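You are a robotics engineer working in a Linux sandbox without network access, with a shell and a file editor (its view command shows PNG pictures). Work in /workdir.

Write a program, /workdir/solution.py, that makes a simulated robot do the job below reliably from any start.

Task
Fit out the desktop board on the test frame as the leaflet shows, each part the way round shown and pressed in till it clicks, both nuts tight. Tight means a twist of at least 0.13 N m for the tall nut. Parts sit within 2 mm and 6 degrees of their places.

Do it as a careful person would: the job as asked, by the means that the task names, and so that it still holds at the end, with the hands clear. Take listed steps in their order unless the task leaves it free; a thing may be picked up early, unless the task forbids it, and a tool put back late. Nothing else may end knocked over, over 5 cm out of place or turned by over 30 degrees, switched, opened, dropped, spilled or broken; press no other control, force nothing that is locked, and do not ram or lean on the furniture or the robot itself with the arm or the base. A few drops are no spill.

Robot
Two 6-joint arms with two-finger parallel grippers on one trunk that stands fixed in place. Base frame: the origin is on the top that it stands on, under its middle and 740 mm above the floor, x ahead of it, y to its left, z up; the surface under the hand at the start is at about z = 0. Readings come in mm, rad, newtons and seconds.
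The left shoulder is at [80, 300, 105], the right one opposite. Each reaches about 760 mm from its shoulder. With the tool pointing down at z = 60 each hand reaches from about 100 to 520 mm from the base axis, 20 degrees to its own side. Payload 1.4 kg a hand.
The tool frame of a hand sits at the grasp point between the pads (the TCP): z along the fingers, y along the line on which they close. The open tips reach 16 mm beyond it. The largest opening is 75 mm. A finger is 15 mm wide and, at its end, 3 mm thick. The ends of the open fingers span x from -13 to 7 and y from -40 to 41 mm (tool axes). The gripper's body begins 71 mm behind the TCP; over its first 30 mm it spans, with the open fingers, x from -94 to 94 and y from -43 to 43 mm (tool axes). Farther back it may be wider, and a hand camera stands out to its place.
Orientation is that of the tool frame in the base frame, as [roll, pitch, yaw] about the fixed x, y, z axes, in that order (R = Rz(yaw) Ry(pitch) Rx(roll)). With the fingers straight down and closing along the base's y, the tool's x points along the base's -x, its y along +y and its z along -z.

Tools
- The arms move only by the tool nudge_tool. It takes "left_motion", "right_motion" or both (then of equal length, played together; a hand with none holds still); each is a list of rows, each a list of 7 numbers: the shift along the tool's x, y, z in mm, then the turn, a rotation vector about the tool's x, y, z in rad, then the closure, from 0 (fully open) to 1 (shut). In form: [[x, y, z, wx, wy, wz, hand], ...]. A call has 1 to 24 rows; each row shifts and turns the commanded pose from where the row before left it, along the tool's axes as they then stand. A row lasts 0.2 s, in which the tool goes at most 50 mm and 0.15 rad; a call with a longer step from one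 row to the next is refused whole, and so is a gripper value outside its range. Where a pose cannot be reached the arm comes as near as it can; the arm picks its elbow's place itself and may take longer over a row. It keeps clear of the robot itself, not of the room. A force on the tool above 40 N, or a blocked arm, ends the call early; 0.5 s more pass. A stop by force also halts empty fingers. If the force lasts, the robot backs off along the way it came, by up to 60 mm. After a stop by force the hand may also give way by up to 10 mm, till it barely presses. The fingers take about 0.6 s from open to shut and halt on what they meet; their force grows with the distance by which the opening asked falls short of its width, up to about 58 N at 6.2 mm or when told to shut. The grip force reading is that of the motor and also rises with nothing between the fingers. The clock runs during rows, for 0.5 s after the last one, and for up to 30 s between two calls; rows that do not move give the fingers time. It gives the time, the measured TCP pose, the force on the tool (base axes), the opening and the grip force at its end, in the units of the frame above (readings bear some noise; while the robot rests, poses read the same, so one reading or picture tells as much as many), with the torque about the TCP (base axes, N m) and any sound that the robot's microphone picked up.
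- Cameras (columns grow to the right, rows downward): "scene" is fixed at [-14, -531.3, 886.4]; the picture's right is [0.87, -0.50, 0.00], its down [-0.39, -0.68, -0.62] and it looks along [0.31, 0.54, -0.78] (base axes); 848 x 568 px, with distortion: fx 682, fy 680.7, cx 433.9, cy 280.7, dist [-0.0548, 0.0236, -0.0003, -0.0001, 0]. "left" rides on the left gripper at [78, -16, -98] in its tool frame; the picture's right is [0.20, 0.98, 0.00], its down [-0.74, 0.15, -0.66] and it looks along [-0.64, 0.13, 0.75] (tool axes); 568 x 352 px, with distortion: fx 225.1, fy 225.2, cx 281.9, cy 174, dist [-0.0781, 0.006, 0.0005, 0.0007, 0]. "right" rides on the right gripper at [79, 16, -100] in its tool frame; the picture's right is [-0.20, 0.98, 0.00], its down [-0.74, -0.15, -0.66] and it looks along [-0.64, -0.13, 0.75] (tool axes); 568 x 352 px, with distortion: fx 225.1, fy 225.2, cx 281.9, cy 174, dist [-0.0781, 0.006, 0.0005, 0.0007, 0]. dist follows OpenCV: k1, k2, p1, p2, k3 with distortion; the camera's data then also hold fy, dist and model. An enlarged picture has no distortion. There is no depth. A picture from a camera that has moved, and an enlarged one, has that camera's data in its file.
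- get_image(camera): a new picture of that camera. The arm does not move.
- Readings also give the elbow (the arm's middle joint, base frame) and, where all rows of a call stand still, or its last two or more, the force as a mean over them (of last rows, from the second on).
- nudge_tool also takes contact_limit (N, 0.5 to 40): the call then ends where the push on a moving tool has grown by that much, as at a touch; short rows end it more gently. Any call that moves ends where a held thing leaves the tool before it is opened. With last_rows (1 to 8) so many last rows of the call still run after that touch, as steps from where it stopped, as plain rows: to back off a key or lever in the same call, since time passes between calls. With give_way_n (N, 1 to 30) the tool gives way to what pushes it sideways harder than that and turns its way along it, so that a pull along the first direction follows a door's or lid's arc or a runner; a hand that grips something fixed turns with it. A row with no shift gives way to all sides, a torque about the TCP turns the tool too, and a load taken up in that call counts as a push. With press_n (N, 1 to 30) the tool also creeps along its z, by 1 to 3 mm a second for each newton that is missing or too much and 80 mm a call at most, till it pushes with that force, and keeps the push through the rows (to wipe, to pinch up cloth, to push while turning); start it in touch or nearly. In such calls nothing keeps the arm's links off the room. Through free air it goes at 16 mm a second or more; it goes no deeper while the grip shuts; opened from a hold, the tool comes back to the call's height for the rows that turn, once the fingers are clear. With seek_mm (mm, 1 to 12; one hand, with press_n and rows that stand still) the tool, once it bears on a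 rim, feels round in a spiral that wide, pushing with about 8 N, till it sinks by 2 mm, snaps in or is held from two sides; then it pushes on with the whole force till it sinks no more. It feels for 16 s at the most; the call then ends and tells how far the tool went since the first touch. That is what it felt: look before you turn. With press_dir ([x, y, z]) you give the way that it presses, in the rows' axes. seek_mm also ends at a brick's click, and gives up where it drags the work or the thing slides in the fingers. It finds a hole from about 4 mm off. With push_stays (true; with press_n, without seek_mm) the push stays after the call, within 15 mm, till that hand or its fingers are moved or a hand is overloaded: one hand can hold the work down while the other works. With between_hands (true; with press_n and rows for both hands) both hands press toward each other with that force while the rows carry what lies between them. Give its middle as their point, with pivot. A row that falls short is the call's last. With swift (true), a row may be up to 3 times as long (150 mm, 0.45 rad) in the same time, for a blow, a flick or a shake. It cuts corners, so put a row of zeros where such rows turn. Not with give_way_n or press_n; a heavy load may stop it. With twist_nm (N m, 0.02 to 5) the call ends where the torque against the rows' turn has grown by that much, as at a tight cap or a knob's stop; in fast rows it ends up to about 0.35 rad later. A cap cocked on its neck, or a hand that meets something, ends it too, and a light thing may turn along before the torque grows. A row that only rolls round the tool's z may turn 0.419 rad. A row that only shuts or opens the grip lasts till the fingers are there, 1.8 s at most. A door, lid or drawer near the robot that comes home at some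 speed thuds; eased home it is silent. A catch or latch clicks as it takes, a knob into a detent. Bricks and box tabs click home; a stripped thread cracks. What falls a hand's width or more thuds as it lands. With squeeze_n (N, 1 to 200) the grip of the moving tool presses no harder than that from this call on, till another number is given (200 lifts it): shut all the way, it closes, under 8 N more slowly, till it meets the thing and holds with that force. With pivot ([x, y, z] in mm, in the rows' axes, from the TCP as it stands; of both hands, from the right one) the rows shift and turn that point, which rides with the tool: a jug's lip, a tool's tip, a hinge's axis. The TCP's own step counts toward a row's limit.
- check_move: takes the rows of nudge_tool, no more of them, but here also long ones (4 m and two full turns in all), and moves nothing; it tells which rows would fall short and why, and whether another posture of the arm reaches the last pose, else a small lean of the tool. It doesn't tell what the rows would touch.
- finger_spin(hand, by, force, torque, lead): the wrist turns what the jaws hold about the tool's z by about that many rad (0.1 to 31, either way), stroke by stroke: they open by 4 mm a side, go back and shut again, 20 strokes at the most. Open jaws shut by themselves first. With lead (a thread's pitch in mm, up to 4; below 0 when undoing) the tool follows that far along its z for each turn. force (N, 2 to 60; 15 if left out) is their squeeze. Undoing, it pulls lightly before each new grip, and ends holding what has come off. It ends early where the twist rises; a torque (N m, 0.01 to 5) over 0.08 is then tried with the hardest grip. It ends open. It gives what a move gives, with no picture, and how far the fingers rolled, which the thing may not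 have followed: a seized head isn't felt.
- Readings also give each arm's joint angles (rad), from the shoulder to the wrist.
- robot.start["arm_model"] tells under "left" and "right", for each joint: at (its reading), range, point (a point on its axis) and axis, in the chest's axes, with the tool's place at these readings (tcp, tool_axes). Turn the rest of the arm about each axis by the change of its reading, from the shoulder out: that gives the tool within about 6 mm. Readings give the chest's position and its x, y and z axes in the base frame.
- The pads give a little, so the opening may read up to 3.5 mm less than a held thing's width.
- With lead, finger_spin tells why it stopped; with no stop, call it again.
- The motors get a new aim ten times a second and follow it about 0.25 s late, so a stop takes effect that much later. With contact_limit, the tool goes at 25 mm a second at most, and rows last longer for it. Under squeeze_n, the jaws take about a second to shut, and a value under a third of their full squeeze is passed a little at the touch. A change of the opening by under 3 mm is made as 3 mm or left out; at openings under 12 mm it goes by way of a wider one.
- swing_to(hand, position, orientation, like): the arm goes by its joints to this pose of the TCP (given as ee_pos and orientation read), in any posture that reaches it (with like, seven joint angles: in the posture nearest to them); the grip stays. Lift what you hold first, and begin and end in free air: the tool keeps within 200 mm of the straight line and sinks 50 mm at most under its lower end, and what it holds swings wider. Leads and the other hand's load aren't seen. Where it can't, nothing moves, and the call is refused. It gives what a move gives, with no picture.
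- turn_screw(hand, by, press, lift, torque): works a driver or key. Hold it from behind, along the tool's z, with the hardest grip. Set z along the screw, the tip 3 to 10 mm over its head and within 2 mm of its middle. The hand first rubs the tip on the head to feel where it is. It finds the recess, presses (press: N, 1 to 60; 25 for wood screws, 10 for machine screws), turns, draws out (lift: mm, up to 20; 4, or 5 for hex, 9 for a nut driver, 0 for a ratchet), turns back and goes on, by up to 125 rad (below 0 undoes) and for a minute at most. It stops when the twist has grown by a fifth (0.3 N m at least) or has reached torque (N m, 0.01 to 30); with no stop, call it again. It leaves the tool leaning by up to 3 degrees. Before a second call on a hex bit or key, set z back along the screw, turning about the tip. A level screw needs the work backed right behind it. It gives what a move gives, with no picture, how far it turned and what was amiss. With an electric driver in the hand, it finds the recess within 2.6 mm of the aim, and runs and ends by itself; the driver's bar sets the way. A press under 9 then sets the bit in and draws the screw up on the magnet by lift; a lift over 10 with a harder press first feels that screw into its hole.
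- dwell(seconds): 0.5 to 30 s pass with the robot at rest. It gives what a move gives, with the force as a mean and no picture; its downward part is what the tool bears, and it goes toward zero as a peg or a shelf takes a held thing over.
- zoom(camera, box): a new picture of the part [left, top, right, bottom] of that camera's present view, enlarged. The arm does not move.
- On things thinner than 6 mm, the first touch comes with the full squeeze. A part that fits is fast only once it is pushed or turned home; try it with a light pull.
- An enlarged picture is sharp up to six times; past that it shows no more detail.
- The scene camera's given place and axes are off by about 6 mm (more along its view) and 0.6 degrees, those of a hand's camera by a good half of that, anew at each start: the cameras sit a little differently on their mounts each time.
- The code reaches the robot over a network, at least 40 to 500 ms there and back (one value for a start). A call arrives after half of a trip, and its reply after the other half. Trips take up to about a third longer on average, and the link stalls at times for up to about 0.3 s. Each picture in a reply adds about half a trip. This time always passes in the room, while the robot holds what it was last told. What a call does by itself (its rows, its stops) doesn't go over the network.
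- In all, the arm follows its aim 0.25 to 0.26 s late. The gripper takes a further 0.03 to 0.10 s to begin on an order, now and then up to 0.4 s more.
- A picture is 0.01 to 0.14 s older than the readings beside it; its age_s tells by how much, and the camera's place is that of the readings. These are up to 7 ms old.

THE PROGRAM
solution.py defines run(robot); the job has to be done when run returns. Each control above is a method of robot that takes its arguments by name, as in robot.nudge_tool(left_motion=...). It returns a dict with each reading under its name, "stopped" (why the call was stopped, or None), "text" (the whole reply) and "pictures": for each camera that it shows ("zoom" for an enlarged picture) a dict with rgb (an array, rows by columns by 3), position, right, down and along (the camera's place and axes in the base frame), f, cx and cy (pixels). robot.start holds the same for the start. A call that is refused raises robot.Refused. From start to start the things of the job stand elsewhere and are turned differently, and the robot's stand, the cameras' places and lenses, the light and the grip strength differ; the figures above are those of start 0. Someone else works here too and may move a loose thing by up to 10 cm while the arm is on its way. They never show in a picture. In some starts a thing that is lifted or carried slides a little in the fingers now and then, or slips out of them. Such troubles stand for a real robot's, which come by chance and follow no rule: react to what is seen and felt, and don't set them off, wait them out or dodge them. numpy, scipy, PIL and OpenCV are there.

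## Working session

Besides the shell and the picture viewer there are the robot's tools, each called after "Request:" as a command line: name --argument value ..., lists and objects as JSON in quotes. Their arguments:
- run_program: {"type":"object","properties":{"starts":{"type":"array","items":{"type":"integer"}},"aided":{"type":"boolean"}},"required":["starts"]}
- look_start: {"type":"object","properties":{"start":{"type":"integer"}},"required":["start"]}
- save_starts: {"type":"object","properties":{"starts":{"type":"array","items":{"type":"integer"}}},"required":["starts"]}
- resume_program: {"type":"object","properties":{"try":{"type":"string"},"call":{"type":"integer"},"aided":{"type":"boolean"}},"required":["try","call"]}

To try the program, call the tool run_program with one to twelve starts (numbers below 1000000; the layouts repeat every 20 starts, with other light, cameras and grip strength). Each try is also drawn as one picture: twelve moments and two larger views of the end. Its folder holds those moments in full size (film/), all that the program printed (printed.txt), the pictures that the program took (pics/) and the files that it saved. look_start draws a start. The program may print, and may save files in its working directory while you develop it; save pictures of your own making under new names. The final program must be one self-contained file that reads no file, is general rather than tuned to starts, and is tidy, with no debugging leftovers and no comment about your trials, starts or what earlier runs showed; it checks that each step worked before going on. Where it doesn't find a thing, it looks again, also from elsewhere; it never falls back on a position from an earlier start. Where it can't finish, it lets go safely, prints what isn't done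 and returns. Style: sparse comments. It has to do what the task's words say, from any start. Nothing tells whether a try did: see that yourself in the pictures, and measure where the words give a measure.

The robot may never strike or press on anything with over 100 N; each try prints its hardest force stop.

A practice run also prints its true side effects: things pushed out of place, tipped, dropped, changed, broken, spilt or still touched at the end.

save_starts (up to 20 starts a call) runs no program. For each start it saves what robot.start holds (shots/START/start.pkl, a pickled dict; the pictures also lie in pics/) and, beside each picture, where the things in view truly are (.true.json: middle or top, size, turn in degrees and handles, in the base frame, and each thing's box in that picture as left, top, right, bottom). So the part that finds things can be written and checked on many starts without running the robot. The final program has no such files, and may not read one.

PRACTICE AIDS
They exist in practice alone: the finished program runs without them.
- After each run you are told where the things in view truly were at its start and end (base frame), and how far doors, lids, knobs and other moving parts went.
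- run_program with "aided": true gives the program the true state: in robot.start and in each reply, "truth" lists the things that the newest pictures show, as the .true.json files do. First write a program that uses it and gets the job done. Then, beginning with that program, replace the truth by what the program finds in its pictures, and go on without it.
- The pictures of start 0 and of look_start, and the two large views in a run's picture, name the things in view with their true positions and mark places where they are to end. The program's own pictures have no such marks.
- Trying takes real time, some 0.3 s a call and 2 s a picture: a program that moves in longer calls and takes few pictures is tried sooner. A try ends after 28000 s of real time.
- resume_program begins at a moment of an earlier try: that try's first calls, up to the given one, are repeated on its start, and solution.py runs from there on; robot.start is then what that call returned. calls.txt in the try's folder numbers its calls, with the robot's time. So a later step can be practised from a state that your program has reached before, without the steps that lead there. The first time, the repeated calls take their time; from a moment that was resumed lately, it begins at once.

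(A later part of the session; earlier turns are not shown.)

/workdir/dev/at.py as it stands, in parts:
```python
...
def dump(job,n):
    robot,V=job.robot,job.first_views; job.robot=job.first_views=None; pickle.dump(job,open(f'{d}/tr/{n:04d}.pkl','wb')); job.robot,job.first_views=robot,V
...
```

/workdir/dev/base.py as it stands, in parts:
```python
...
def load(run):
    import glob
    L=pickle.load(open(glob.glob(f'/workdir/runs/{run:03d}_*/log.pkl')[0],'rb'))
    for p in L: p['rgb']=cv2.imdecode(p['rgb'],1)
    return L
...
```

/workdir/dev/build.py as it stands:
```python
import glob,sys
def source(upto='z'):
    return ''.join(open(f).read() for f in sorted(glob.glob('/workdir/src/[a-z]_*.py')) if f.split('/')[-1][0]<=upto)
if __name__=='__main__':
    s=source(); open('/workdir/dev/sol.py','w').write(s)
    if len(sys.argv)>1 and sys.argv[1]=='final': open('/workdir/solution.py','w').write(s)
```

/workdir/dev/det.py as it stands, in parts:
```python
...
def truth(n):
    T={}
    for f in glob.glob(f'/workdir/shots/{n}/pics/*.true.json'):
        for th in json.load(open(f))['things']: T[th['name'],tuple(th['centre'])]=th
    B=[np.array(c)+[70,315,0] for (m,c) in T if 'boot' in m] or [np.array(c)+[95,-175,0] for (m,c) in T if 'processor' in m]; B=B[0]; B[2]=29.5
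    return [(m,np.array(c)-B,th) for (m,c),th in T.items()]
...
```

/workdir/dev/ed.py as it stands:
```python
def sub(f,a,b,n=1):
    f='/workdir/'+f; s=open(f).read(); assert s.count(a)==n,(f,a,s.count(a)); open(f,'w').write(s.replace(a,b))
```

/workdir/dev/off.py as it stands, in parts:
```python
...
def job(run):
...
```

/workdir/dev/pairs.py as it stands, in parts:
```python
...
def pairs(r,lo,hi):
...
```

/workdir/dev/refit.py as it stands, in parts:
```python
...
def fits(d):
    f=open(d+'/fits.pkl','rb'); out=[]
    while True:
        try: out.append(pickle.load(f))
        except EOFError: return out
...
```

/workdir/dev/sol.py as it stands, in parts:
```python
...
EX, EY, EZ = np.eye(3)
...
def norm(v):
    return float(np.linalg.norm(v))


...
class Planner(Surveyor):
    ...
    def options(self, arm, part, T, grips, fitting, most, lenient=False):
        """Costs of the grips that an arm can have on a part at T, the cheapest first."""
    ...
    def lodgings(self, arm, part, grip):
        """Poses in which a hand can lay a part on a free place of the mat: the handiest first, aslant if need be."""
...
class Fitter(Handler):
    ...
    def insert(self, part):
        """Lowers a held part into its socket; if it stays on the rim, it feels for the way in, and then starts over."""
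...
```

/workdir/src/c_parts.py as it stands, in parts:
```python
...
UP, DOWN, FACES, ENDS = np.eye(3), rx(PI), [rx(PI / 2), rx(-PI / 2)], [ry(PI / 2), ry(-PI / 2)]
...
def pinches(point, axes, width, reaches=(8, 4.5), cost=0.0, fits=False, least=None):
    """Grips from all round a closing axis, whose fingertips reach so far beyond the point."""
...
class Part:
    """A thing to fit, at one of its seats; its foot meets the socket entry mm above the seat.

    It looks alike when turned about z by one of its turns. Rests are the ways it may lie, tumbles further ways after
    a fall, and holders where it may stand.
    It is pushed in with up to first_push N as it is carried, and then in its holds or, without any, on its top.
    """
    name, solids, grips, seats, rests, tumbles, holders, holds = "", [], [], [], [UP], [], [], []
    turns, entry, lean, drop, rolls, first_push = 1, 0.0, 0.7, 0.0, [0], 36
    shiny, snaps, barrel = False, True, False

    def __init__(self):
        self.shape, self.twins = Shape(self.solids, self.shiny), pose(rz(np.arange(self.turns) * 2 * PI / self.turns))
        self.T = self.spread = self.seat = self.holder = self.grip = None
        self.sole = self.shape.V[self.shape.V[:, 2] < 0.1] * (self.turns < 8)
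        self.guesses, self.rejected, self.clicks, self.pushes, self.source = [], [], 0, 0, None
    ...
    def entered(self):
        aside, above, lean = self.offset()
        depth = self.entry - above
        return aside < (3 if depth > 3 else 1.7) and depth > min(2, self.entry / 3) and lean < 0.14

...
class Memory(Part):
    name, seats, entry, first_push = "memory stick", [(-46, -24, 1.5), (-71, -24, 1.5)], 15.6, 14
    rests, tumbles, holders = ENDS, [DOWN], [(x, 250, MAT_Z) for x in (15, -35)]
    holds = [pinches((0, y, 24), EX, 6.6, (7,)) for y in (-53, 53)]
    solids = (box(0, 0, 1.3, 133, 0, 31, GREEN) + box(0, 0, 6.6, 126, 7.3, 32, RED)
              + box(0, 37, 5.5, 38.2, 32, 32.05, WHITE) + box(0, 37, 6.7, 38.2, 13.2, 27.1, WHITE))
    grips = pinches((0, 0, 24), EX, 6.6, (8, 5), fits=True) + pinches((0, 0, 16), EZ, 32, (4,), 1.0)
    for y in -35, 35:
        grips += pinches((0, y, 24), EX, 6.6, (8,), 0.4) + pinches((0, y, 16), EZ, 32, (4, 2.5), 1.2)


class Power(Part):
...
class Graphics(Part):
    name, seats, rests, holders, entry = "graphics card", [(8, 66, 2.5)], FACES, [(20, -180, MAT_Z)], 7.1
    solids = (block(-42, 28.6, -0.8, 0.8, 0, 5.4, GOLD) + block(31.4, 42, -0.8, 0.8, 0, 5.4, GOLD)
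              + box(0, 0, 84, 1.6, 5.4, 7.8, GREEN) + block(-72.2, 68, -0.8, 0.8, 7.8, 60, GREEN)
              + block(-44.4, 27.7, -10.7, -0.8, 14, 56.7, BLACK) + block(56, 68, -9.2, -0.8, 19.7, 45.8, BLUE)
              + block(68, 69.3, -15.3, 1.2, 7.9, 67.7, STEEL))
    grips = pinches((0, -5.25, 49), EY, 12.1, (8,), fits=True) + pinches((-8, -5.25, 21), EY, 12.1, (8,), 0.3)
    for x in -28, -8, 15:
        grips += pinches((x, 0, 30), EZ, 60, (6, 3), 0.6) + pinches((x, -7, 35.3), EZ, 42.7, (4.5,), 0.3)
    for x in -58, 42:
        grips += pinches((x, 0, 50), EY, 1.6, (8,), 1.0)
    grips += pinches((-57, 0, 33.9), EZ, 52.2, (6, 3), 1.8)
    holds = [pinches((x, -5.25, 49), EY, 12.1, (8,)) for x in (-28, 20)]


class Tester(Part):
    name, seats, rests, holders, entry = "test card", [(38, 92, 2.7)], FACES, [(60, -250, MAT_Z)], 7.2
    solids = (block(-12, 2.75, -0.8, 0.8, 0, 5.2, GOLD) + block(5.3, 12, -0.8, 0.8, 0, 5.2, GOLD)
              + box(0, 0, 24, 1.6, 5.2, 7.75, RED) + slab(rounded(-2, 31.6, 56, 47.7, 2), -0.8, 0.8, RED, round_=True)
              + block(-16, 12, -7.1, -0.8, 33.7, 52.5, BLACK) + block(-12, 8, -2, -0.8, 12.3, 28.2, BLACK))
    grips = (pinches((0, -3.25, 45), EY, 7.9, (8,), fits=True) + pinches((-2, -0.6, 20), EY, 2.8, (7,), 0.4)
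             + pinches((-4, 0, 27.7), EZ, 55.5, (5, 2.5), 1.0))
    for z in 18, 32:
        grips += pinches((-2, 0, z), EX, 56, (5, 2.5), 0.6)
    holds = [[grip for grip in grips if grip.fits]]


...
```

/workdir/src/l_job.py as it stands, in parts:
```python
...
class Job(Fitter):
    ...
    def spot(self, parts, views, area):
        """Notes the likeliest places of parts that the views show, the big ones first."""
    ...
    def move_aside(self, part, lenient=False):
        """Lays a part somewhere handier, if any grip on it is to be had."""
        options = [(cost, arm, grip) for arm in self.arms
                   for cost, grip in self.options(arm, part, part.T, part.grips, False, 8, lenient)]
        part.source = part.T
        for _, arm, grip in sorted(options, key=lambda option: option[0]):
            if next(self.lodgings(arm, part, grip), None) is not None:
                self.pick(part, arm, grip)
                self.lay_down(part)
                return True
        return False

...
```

View /tmp/a.png

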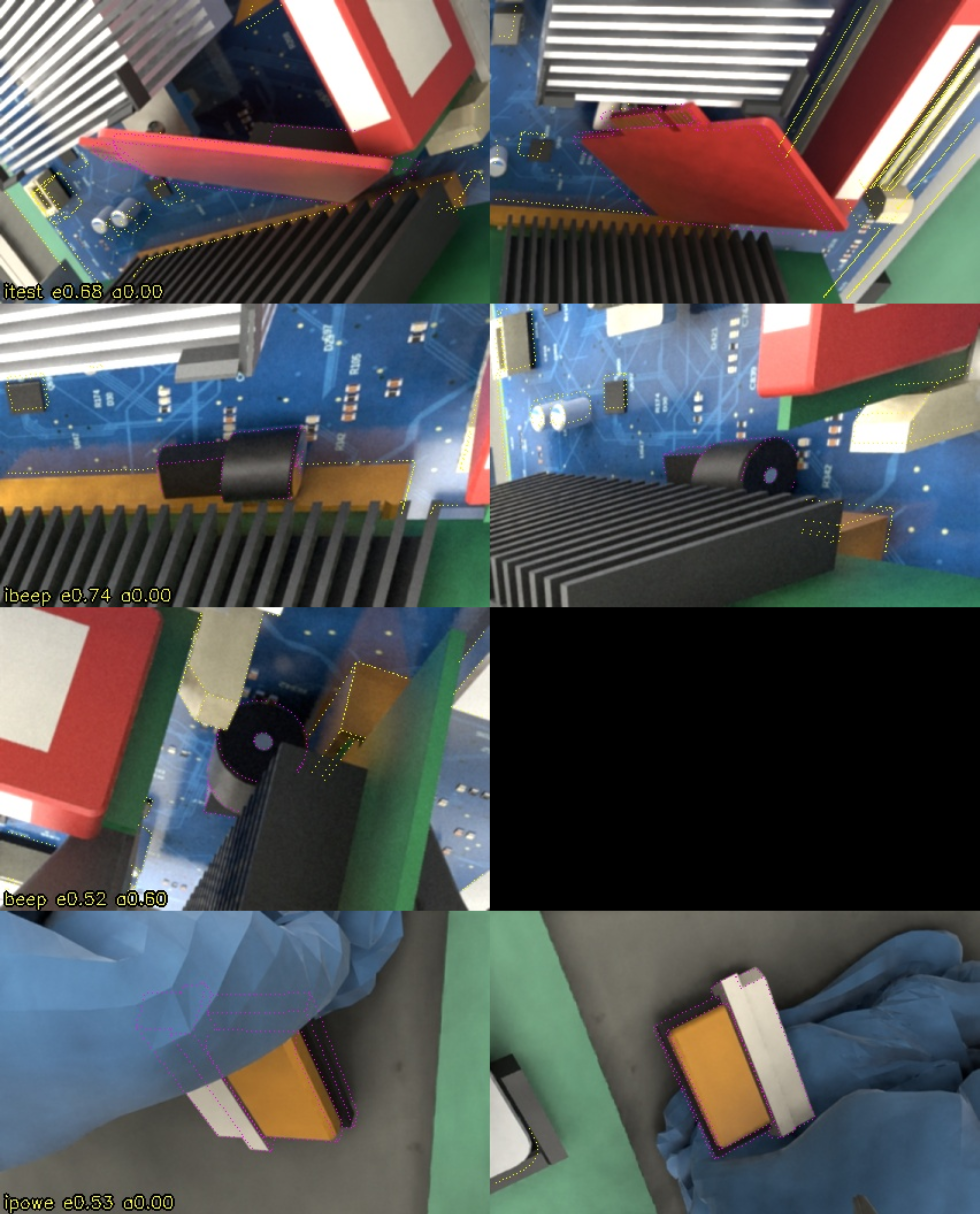

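```bash
cd /workdir; python3 - <<'E'
import sys; sys.path.insert(0,'/workdir/dev')
from ed import sub
sub('src/c_parts.py','''    It looks alike when turned about z by one of its turns. Rests are the ways it may lie, tumbles further ways after
    a fall, and holders where it may stand.
''','''    It looks alike when turned about z by one of its turns. Rests are the ways it may lie, tumbles further ways after
    a fall, and holders where it may stand. Nips are grips of last resort, to draw it out of a tight spot.
''')
sub('src/c_parts.py','''    name, solids, grips, seats, rests, tumbles, holders, holds = "", [], [], [], [UP], [], [], []''','''    name, solids, grips, nips, seats, rests, tumbles, holders, holds = "", [], [], [], [], [UP], [], [], []''')
sub('src/c_parts.py','''        return aside < (3 if depth > 3 else 1.7) and''','''        return aside < (3 if depth > np.clip(self.entry - 1.5, 2.3, 3) else 1.7) and''')
sub('src/c_parts.py','''        grips += pinches((0, y, 24), EX, 6.6, (8,), 0.4) + pinches((0, y, 16), EZ, 32, (4, 2.5), 1.2)
''','''        grips += pinches((0, y, 24), EX, 6.6, (8,), 0.4) + pinches((0, y, 16), EZ, 32, (4, 2.5), 1.2)
    nips = [grip for y in (-56, 0, 56) for z in (12, 27) for grip in pinches((0, y, z), EX, 6.6, (4,), 1.0)]
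''')
sub('src/c_parts.py','''    grips += pinches((-57, 0, 33.9), EZ, 52.2, (6, 3), 1.8)
''','''    grips += pinches((-57, 0, 33.9), EZ, 52.2, (6, 3), 1.8)
    nips = [grip for x, z in ((-62, 16), (-62, 52), (-30, 6), (15, 6), (44, 15), (44, 53))
            for grip in pinches((x, 0, z), EY, 1.6, (5,), 1.0)]
''')
sub('src/c_parts.py','''        grips += pinches((-2, 0, z), EX, 56, (5, 2.5), 0.6)
''','''        grips += pinches((-2, 0, z), EX, 56, (5, 2.5), 0.6)
    nips = [grip for x in (-24, 20) for z in (15, 31, 48) for grip in pinches((x, 0, z), EY, 1.6, (4,), 1.0)]
''')
sub('src/l_job.py','''        options = [(cost, arm, grip) for arm in self.arms
                   for cost, grip in self.options(arm, part, part.T, part.grips, False, 8, lenient)]''','''        options = [(cost, arm, grip) for arm in self.arms
                   for cost, grip in self.options(arm, part, part.T, part.grips + part.nips * lenient, False, 8, lenient)]''')
E
python3 dev/build.py; python3 dev/lint.py; ls runs/033_start3/cp runs/033_start3/*.pkl; grep -n "" runs/032_start110/printed.txt | head -30; tail -3 runs/032_start110/calls.txt | cut -c1-150
cat > /tmp/n1.py <<'E'
import sys; sys.path.insert(0,'/workdir/dev')
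from dbg import *
r=pickle.load(open('/workdir/runs/033_start3/cp/'+sys.argv[1],'rb'))
F=open('/workdir/runs/033_start3/fits.pkl','rb'); last=None
while True:
    try: last=pickle.load(F)
    except EOFError: break
p=r.things[11]; p.T=last['T']; r.current=p; print(last['n'],p.T[:3,3],p.T[:3,:3])
p.source=p.T
for arm in r.arms:
    for G,name in ((p.grips,'grips'),(p.nips,'nips')):
        for c,g in r.options(arm,p,p.T,G,False,8,True)[:3]: print(arm.name,name,round(c,2),g.point,(p.T@g.G)[:3,2],next(r.lodgings(arm,p,g),None) is not None)
E
python3 /tmp/n1.py $(ls runs/033_start3/cp | tail -1)
```

```text
unused: []
long lines: [481] lines 2578
runs/033_start3/calls.pkl
runs/033_start3/first.pkl
runs/033_start3/fits.pkl
runs/033_start3/spot0322.pkl
runs/033_start3/spot0434.pkl
runs/033_start3/spot0551.pkl

runs/033_start3/cp:
0060.pkl
0112.pkl
0162.pkl
0280.pkl
0392.pkl
0495.pkl
1:nut: the nut is not to be found
2:nut: the nut is not to be found
3:nut: the nut is not to be found
4:nut: the nut is not to be found
5:nut: the nut is not to be found
6:nut: the nut sticks
7:boot stick: the boot stick is not where it was
8:beeper: the beeper is not to be found
9:beeper: the beeper is not to be found
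10:beeper: the beeper is not to be found
11:beeper: the beeper is not to be found
12:beeper: the beeper is not to be found
13:beeper: the beeper is not to be found
14:beeper: the beeper is not to be found
15:beeper: the beeper is not to be found
16:Stopped: the beeper could not be fitted.
17:Not done: beeper, graphics card, test card.
3262 6624.8 s nudge_tool
3263 6625.0 s get_image
3264 6628.3 s nudge_tool
573 [ 6.37 13.85 32.67] [[-0.58  0.35 -0.74]
 [-0.44  0.63  0.64]
 [ 0.68  0.7  -0.21]]
left nips 1.91 (20, 0, 31) [ 0.58  0.44 -0.68] True
left nips 2.0 (20, 0, 31) [ 0.75  0.26 -0.61] True
left nips 2.35 (20, 0, 31) [ 0.87  0.06 -0.49] True
right nips 1.69 (20, 0, 31) [ 0.37  0.59 -0.71] True
right nips 2.03 (20, 0, 31) [ 0.37  0.59 -0.71] True
right nips 2.05 (20, 0, 31) [ 0.13  0.7  -0.7 ] True
```

```bash
cd /workdir; sed -i 's/    nips = \[grip for x in (-24, 20) for z in (15, 31, 48) for grip in pinches((x, 0, z), EY, 1.6, (4,), 1.0)\]/&/' src/c_parts.py; sed -n 481p dev/sol.py
cat > /tmp/b1.py <<'E'
import sys; sys.path.insert(0,'/workdir/dev')
import off
from pairs import *
r=off.job('032_start110'); TR=truth(10); x=[x for m,x,th in TR if 'beeper' in m][0]; print(x,[th for m,_,th in TR if 'beeper' in m])
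PR=list(pairs(r,1500,3300)); print(len(PR)); print([(q[0],q[3].round().tolist()) for q in PR[:40]]); print([q[0] for q in PR if norm(q[3]-x)<25])
pickle.dump(PR,open('/tmp/pr110.pkl','wb'))
E
python3 /tmp/b1.py; grep -o "beeper middle [^;]*" runs/032_start110/*.txt | head -4
```

```text
        return aside < (3 if depth > np.clip(self.entry - 1.5, 2.3, 3) else 1.7) and depth > min(2, self.entry / 3) and lean < 0.14
[-124.  -299.   -15.5] [{'name': 'beeper', 'centre': [231.0, -299.0, 14.0], 'size': [12.0, 12.0, 23.0], 'yaw': 70.0, 'tilt': 90, 'foot_top_z': [7.0, 21.0]}]
124
[(1753, [79.0, 316.0, -18.0]), (1761, [55.0, 324.0, -7.0]), (1765, [60.0, 321.0, -3.0]), (1769, [56.0, 293.0, -1.0]), (1774, [-98.0, -391.0, -0.0]), (1791, [79.0, 241.0, -35.0]), (1880, [7.0, 241.0, 2.0]), (1946, [-37.0, -30.0, 9.0]), (1966, [-36.0, -34.0, 11.0]), (1987, [-36.0, -29.0, 8.0]), (2001, [-36.0, -36.0, 10.0]), (2019, [-24.0, 239.0, -30.0]), (2077, [-67.0, -47.0, 25.0]), (2094, [-62.0, -33.0, 8.0]), (2112, [-20.0, -282.0, -33.0]), (2161, [37.0, -102.0, 30.0]), (2166, [36.0, -100.0, 31.0]), (2171, [37.0, -101.0, 31.0]), (2176, [37.0, -100.0, 32.0]), (2181, [36.0, -98.0, 27.0]), (2200, [27.0, 60.0, 4.0]), (2205, [-59.0, -324.0, 5.0]), (2219, [-74.0, -319.0, 2.0]), (2275, [174.0, -252.0, -24.0]), (2279, [175.0, -248.0, -27.0]), (2283, [173.0, -252.0, -21.0]), (2288, [-289.0, 311.0, -17.0]), (2294, [177.0, -245.0, -20.0]), (2299, [-276.0, 314.0, -16.0]), (2304, [-100.0, -106.0, -13.0]), (2317, [-102.0, -108.0, -13.0]), (2328, [-99.0, -102.0, -3.0]), (2332, [24.0, -84.0, 6.0]), (2336, [-97.0, -100.0, -5.0]), (2340, [-99.0, -108.0, -9.0]), (2344, [32.0, -81.0, 10.0]), (2409, [-42.0, 295.0, -15.0]), (2414, [-99.0, -106.0, -9.0]), (2419, [80.0, 113.0, -17.0]), (2423, [-39.0, 295.0, -18.0])]
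[]
```

```bash
cd /workdir; python3 dev/build.py; python3 dev/lint.py; grep -n "np.clip(self.entry" src/*.py; wc -l src/*.py; ls runs | tail -20
```

```text
unused: []
long lines: [481] lines 2578
src/c_parts.py:100:        return aside < (3 if depth > np.clip(self.entry - 1.5, 2.3, 3) else 1.7) and depth > min(2, self.entry / 3) and lean < 0.14
   255 src/a_geom.py
   126 src/b_models.py
   218 src/c_parts.py
   253 src/d_vision.py
   307 src/e_find.py
   193 src/f_arm.py
   299 src/g_rig.py
   110 src/h_survey.py
   171 src/i_plan.py
   189 src/j_handle.py
   211 src/k_fit.py
   246 src/l_job.py
  2578 total
031_start94
031_start96
031_start98
031_start99
032_start101
032_start105
032_start107
032_start108
032_start109
032_start110
032_start111
032_start112
032_start115
032_start117
033_start0
033_start1
033_start2
033_start3
033_start4
033_start6
```

```bash
cd /workdir; cat src/l_job.py
```

```text
# ---------------------------------------------------------------- the job

ATTEMPTS = 8
BENCH_AREA, WIDE_AREA = np.array([(-240, -460), (160, 460)]), np.array([(-290, -540), (210, 540)])
WIDE_LOOKS = ((-190, 0, 280, (0.2, 0.2, 1), 0), (90, 120, 280, (-0.3, 0, 1), 0), (70, 330, 280, (-0.3, 0, 1), 0),
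              (-60, 480, 280, (0, 0, 1), 0), (-210, 170, 260, (0.3, 0, 1), 0))


class Job(Fitter):
    """Finds the parts and fits them in the leaflet's order."""

    def __init__(self, robot):
        super().__init__(robot)
        self.things, self.first_views = [kind() for kind in KINDS], None
        for k, part in enumerate(self.things):
            part.seat = shift(part.seats[KINDS[:k].count(type(part))])

    def spot(self, parts, views, area):
        """Notes the likeliest places of parts that the views show, the big ones first."""
        relief, before = Relief(views, *area), self.first_views and Relief(self.first_views, *area)
        allowed = np.float32(bool(before) | (ground(relief.P[..., 0], relief.P[..., 1]) < 0))
        self.first_views = self.first_views or views
        for part in parts:
            part.T = None
        for part in sorted(parts, key=lambda part: -np.prod(part.shape.high - part.shape.low)):
            part.guesses, scene = [], self.around(part)
            hints = strewn(part, views, scene, area, self.chance) if part is self.current else []
            fits = [fit for fit in search(part, relief, before, scene, allowed, hints) if fit.quality > 0.25]
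            for fit in sorted(fits, key=lambda fit: -fit.quality * 0.6 ** sum(part.same(fit.T, T) for T in part.rejected)):
                if not any(part.same(fit.T, T) for T in part.guesses):
                    part.guesses.append(fit.T)
            part.T, *part.guesses = part.guesses[:7] or [None]
            part.lost = False

    def look_near(self, part):
        """Searches around the place where a part was last."""
        if part.T is not None:
            p = part.T[:3, 3]
            arm = self.nearer_arm(p)
            self.park(arm.other)
            looks = [(p[0] + 45 * u, 45 * v - arm.side * p[1], 260, (u / 4, v / 4, 1), 0.6 * u * v) for u, v in CORNERS]
            self.spot([part], self.survey(arm, looks), np.clip(p[:2] + [[-170], [170]], *WIDE_AREA))

    def look_everywhere(self, _):
        views = []
        for arm in self.arms:
            self.park(arm.other)
            views += self.survey(arm, BOARD_LOOKS + AREA_LOOKS + WIDE_LOOKS)
        self.spot([part for part in self.things if not (part.planted or part.holder)], views, WIDE_AREA)

    def look_under(self, part):
        """Moves the lying card that is likeliest to hide a part, and searches where it lay."""
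        cards = [card for card in self.things if card.shape.radius > max(part.shape.radius, 35) and card.T is not None
                 and abs(card.T[2, 2]) < 0.7 and card.source is None and not card.planted]
        if cards:
            card = min(cards, key=lambda c: part.T is not None and clearance(part.outline(), [(c.shape, c.T)], 900))
            if self.confirm(card, DOUBTFUL) and self.move_aside(card):
                part.T = card.source @ shift(card.shape.centre)
                self.look_near(part)

    def confirm(self, part, enough):
        """Looks closely at the part's likeliest places, till it is seen at one."""
        best = 0.0, part.T, None
        for T in [part.T] * (part.T is not None and not part.lost) + part.guesses:
            if best[0] < SURE and clearance(app(T, part.shape.centre)[None], self.loose(part), 1) > -1:
                part.T, part.lost = T, False
                with suppress(Trouble):
                    fit = self.inspect(part)
                    part.rejected += [T] * int(fit.trust < DOUBTFUL)
                    best = max(best, (fit.trust, settled(part, rigid(fit.T)), fit.spread), key=lambda found: found[0])
        part.guesses, part.lost = [], best[0] < enough
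        _, part.T, part.spread = best
        return not part.lost

    def locate(self, part):
        """Searches ever more widely for a part, and is content with an ever less certain sight of it."""
        if self.confirm(part, SURE):
            return
        for k, look in enumerate((self.look_near, self.look_everywhere, self.look_near, self.look_under, self.look_under)):
            look(part)
            if self.confirm(part, DOUBTFUL if k else 0.62):
                return
        raise Trouble(f"the {part.name} is not to be found")

    def neighbours(self, part):
        """The loose parts that lie on a part, and those that lie near it."""
        P, others = app(part.T, part.shape.cloud(part.shape.radius / 6)), []
        for other in self.things:
            if other.T is not None and not (other is part or other.done or other.lost):
                others.append((clearance(P, [(other.shape, other.T)], 40), other))
        near = [other for room, other in sorted(others, key=lambda other: other[0]) if room < 40]
        return [other for other in near if covered(P, [(other.shape, other.T)]) > 0.06], near

    def move_aside(self, part, lenient=False):
        """Lays a part somewhere handier, if any grip on it is to be had."""
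        options = [(cost, arm, grip) for arm in self.arms
                   for cost, grip in self.options(arm, part, part.T, part.grips + part.nips * lenient, False, 8, lenient)]
        part.source = part.T
        for _, arm, grip in sorted(options, key=lambda option: option[0]):
            if next(self.lodgings(arm, part, grip), None) is not None:
                self.pick(part, arm, grip)
                self.lay_down(part)
                return True
        return False

    def fetch(self, part):
        """Picks a part up; what is in the way of that is moved first."""
        for _ in range(4):
            over, near = self.neighbours(part)
            chain = None if over else self.plan(part, part.T)
            if chain:
                return self.pick(part, *chain[0])
            if over or not self.move_aside(part):
                moved = any(self.confirm(other, DOUBTFUL) and self.move_aside(other) for other in over + near)
                if not (moved or self.move_aside(part, True)):
                    break
            self.locate(part)
        raise Trouble(f"no hand can pick the {part.name} up")

    def bring(self, part):
        """Passes a held part on till it is held for fitting, and sets it into its socket."""
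        for _ in range(6):
            chain = self.plan(part)
            if not chain or len(chain) == 1:
                break
            self.hand_over(part, chain[1][1])
        if not chain or len(chain) > 1:
            self.lay_down(part)
            raise Trouble(f"the {part.name} has to be gripped anew")
        self.hover(part)
        self.insert(part)
        if part.first_push and not part.clicks:
            self.push(part, part.holder, part.first_push)
        self.let_go(part)

    def height(self, part):
        """How far a part in its socket stands above its seat."""
        aside, above, lean = self.watch(part, 2.5)
        if not (part.entered() or part.clicks and aside < 2.2 and lean < 0.14):
            raise Trouble(f"the {part.name} is not in its socket")
        return above

    def drive_home(self, part):
        """Presses a part that stands in its socket till it has clicked and is seen to be down and upright."""
        holds = part.holds or [None]
        for k in range(4 * len(holds)):
            down = self.height(part) < (2.2 if part.done or k >= len(holds) else 1.3)
            if down and (part.clicks or not part.snaps) and not (part.holds and part.askew()):
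                return
            most = 22 if part.clicks or not part.snaps else 30 if not part.pushes else 40 if part.pushes < 5 else 50
            if grips := holds[part.pushes % len(holds)]:
                self.shove(part, grips, most)
            else:
                self.poke(part, most)
            part.pushes += 1
        if self.height(part) > (2.2 if part.clicks else 0.7):
            raise Trouble(f"the {part.name} does not go home")

    def withdraw(self):
        """Frees the arms after a mishap: an empty hand opens a little and backs out, a full one lifts."""
        for arm in sorted(self.arms, key=lambda arm: bool(arm.load)):
            arm.shunned.append(arm.q)
            with suppress(Trouble):
                if arm.load and arm.load.planted:
                    self.let_go(arm.load)
                elif arm.load:
                    if self.posture(arm).cloud[:, 2].min() < 25:
                        self.line(arm, shift(0, 0, LIFT) @ arm.tool, 6)
                else:
                    if arm.closure == 1:
                        self.jaws(arm, min(arm.opening + 10, OPEN))
                    posture = self.posture(arm)
                    if min(posture.room(self.scene(), 15), posture.apart(self.posture(arm.other), 15)) < 15:
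                        self.line(arm, arm.tool @ shift(0, 0, -STANDOFF), 6)

    def attempt(self, part):
        for arm in self.arms:
            if arm.load:
                self.check_hold(arm.load)
            if arm.load not in (None, part):
                self.lay_down(arm.load)
        if not (part.holder or part.planted and self.stands(part)):
            part.planted = False
            self.locate(part)
            part.planted = part.entered() and (self.stands(part) or part.done)
            if not part.planted:
                part.clicks, part.done = 0, False
                self.fetch(part)
        if part.holder:
            self.bring(part)
        if isinstance(part, Nut):
            self.tighten(part)
        else:
            self.drive_home(part)

    def fit(self, part):
        self.current, self.left.shunned, self.right.shunned = part, [], []
        if isinstance(part, Fan) and not part.done:
            cooler = next(thing for thing in self.things if isinstance(thing, Cooler))
            with suppress(Trouble):
                self.stands(cooler)
            part.seat = shift(*cooler.T[:2, 3], part.seat[2, 3])
        for _ in range(ATTEMPTS):
            try:
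                self.attempt(part)
                part.done = True
                return
            except (Trouble, ValueError) as trouble:
                print(f"{part.name}: {trouble}")
                self.withdraw()
                with suppress(Trouble):
                    self.follow_board()
        part.done = False
        raise Trouble(f"the {part.name} could not be fitted")

    def work(self):
        """Fits all parts, and then looks over those that click, which later work may have disturbed."""
        self.spot(self.things, self.calibrate(), BENCH_AREA)
        for part in self.things:
            self.fit(part)
        for part in self.things:
            if part.snaps:
                self.fit(part)

    def clear_hands(self):
        self.withdraw()
        for arm in self.arms:
            with suppress(Trouble):
                if arm.load:
                    self.lay_down(arm.load)
        for arm in self.arms * 2:
            with suppress(Trouble):
                self.park(arm)


def run(robot):
    job = Job(robot)
    try:
        job.work()
    except Exception as trouble:
        print(f"Stopped: {trouble}.")
    job.clear_hands()
    undone = [part.name for part in job.things if not part.done]
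    print("Not done: " + ", ".join(undone) + "." if undone else "The board is fitted out.")
```

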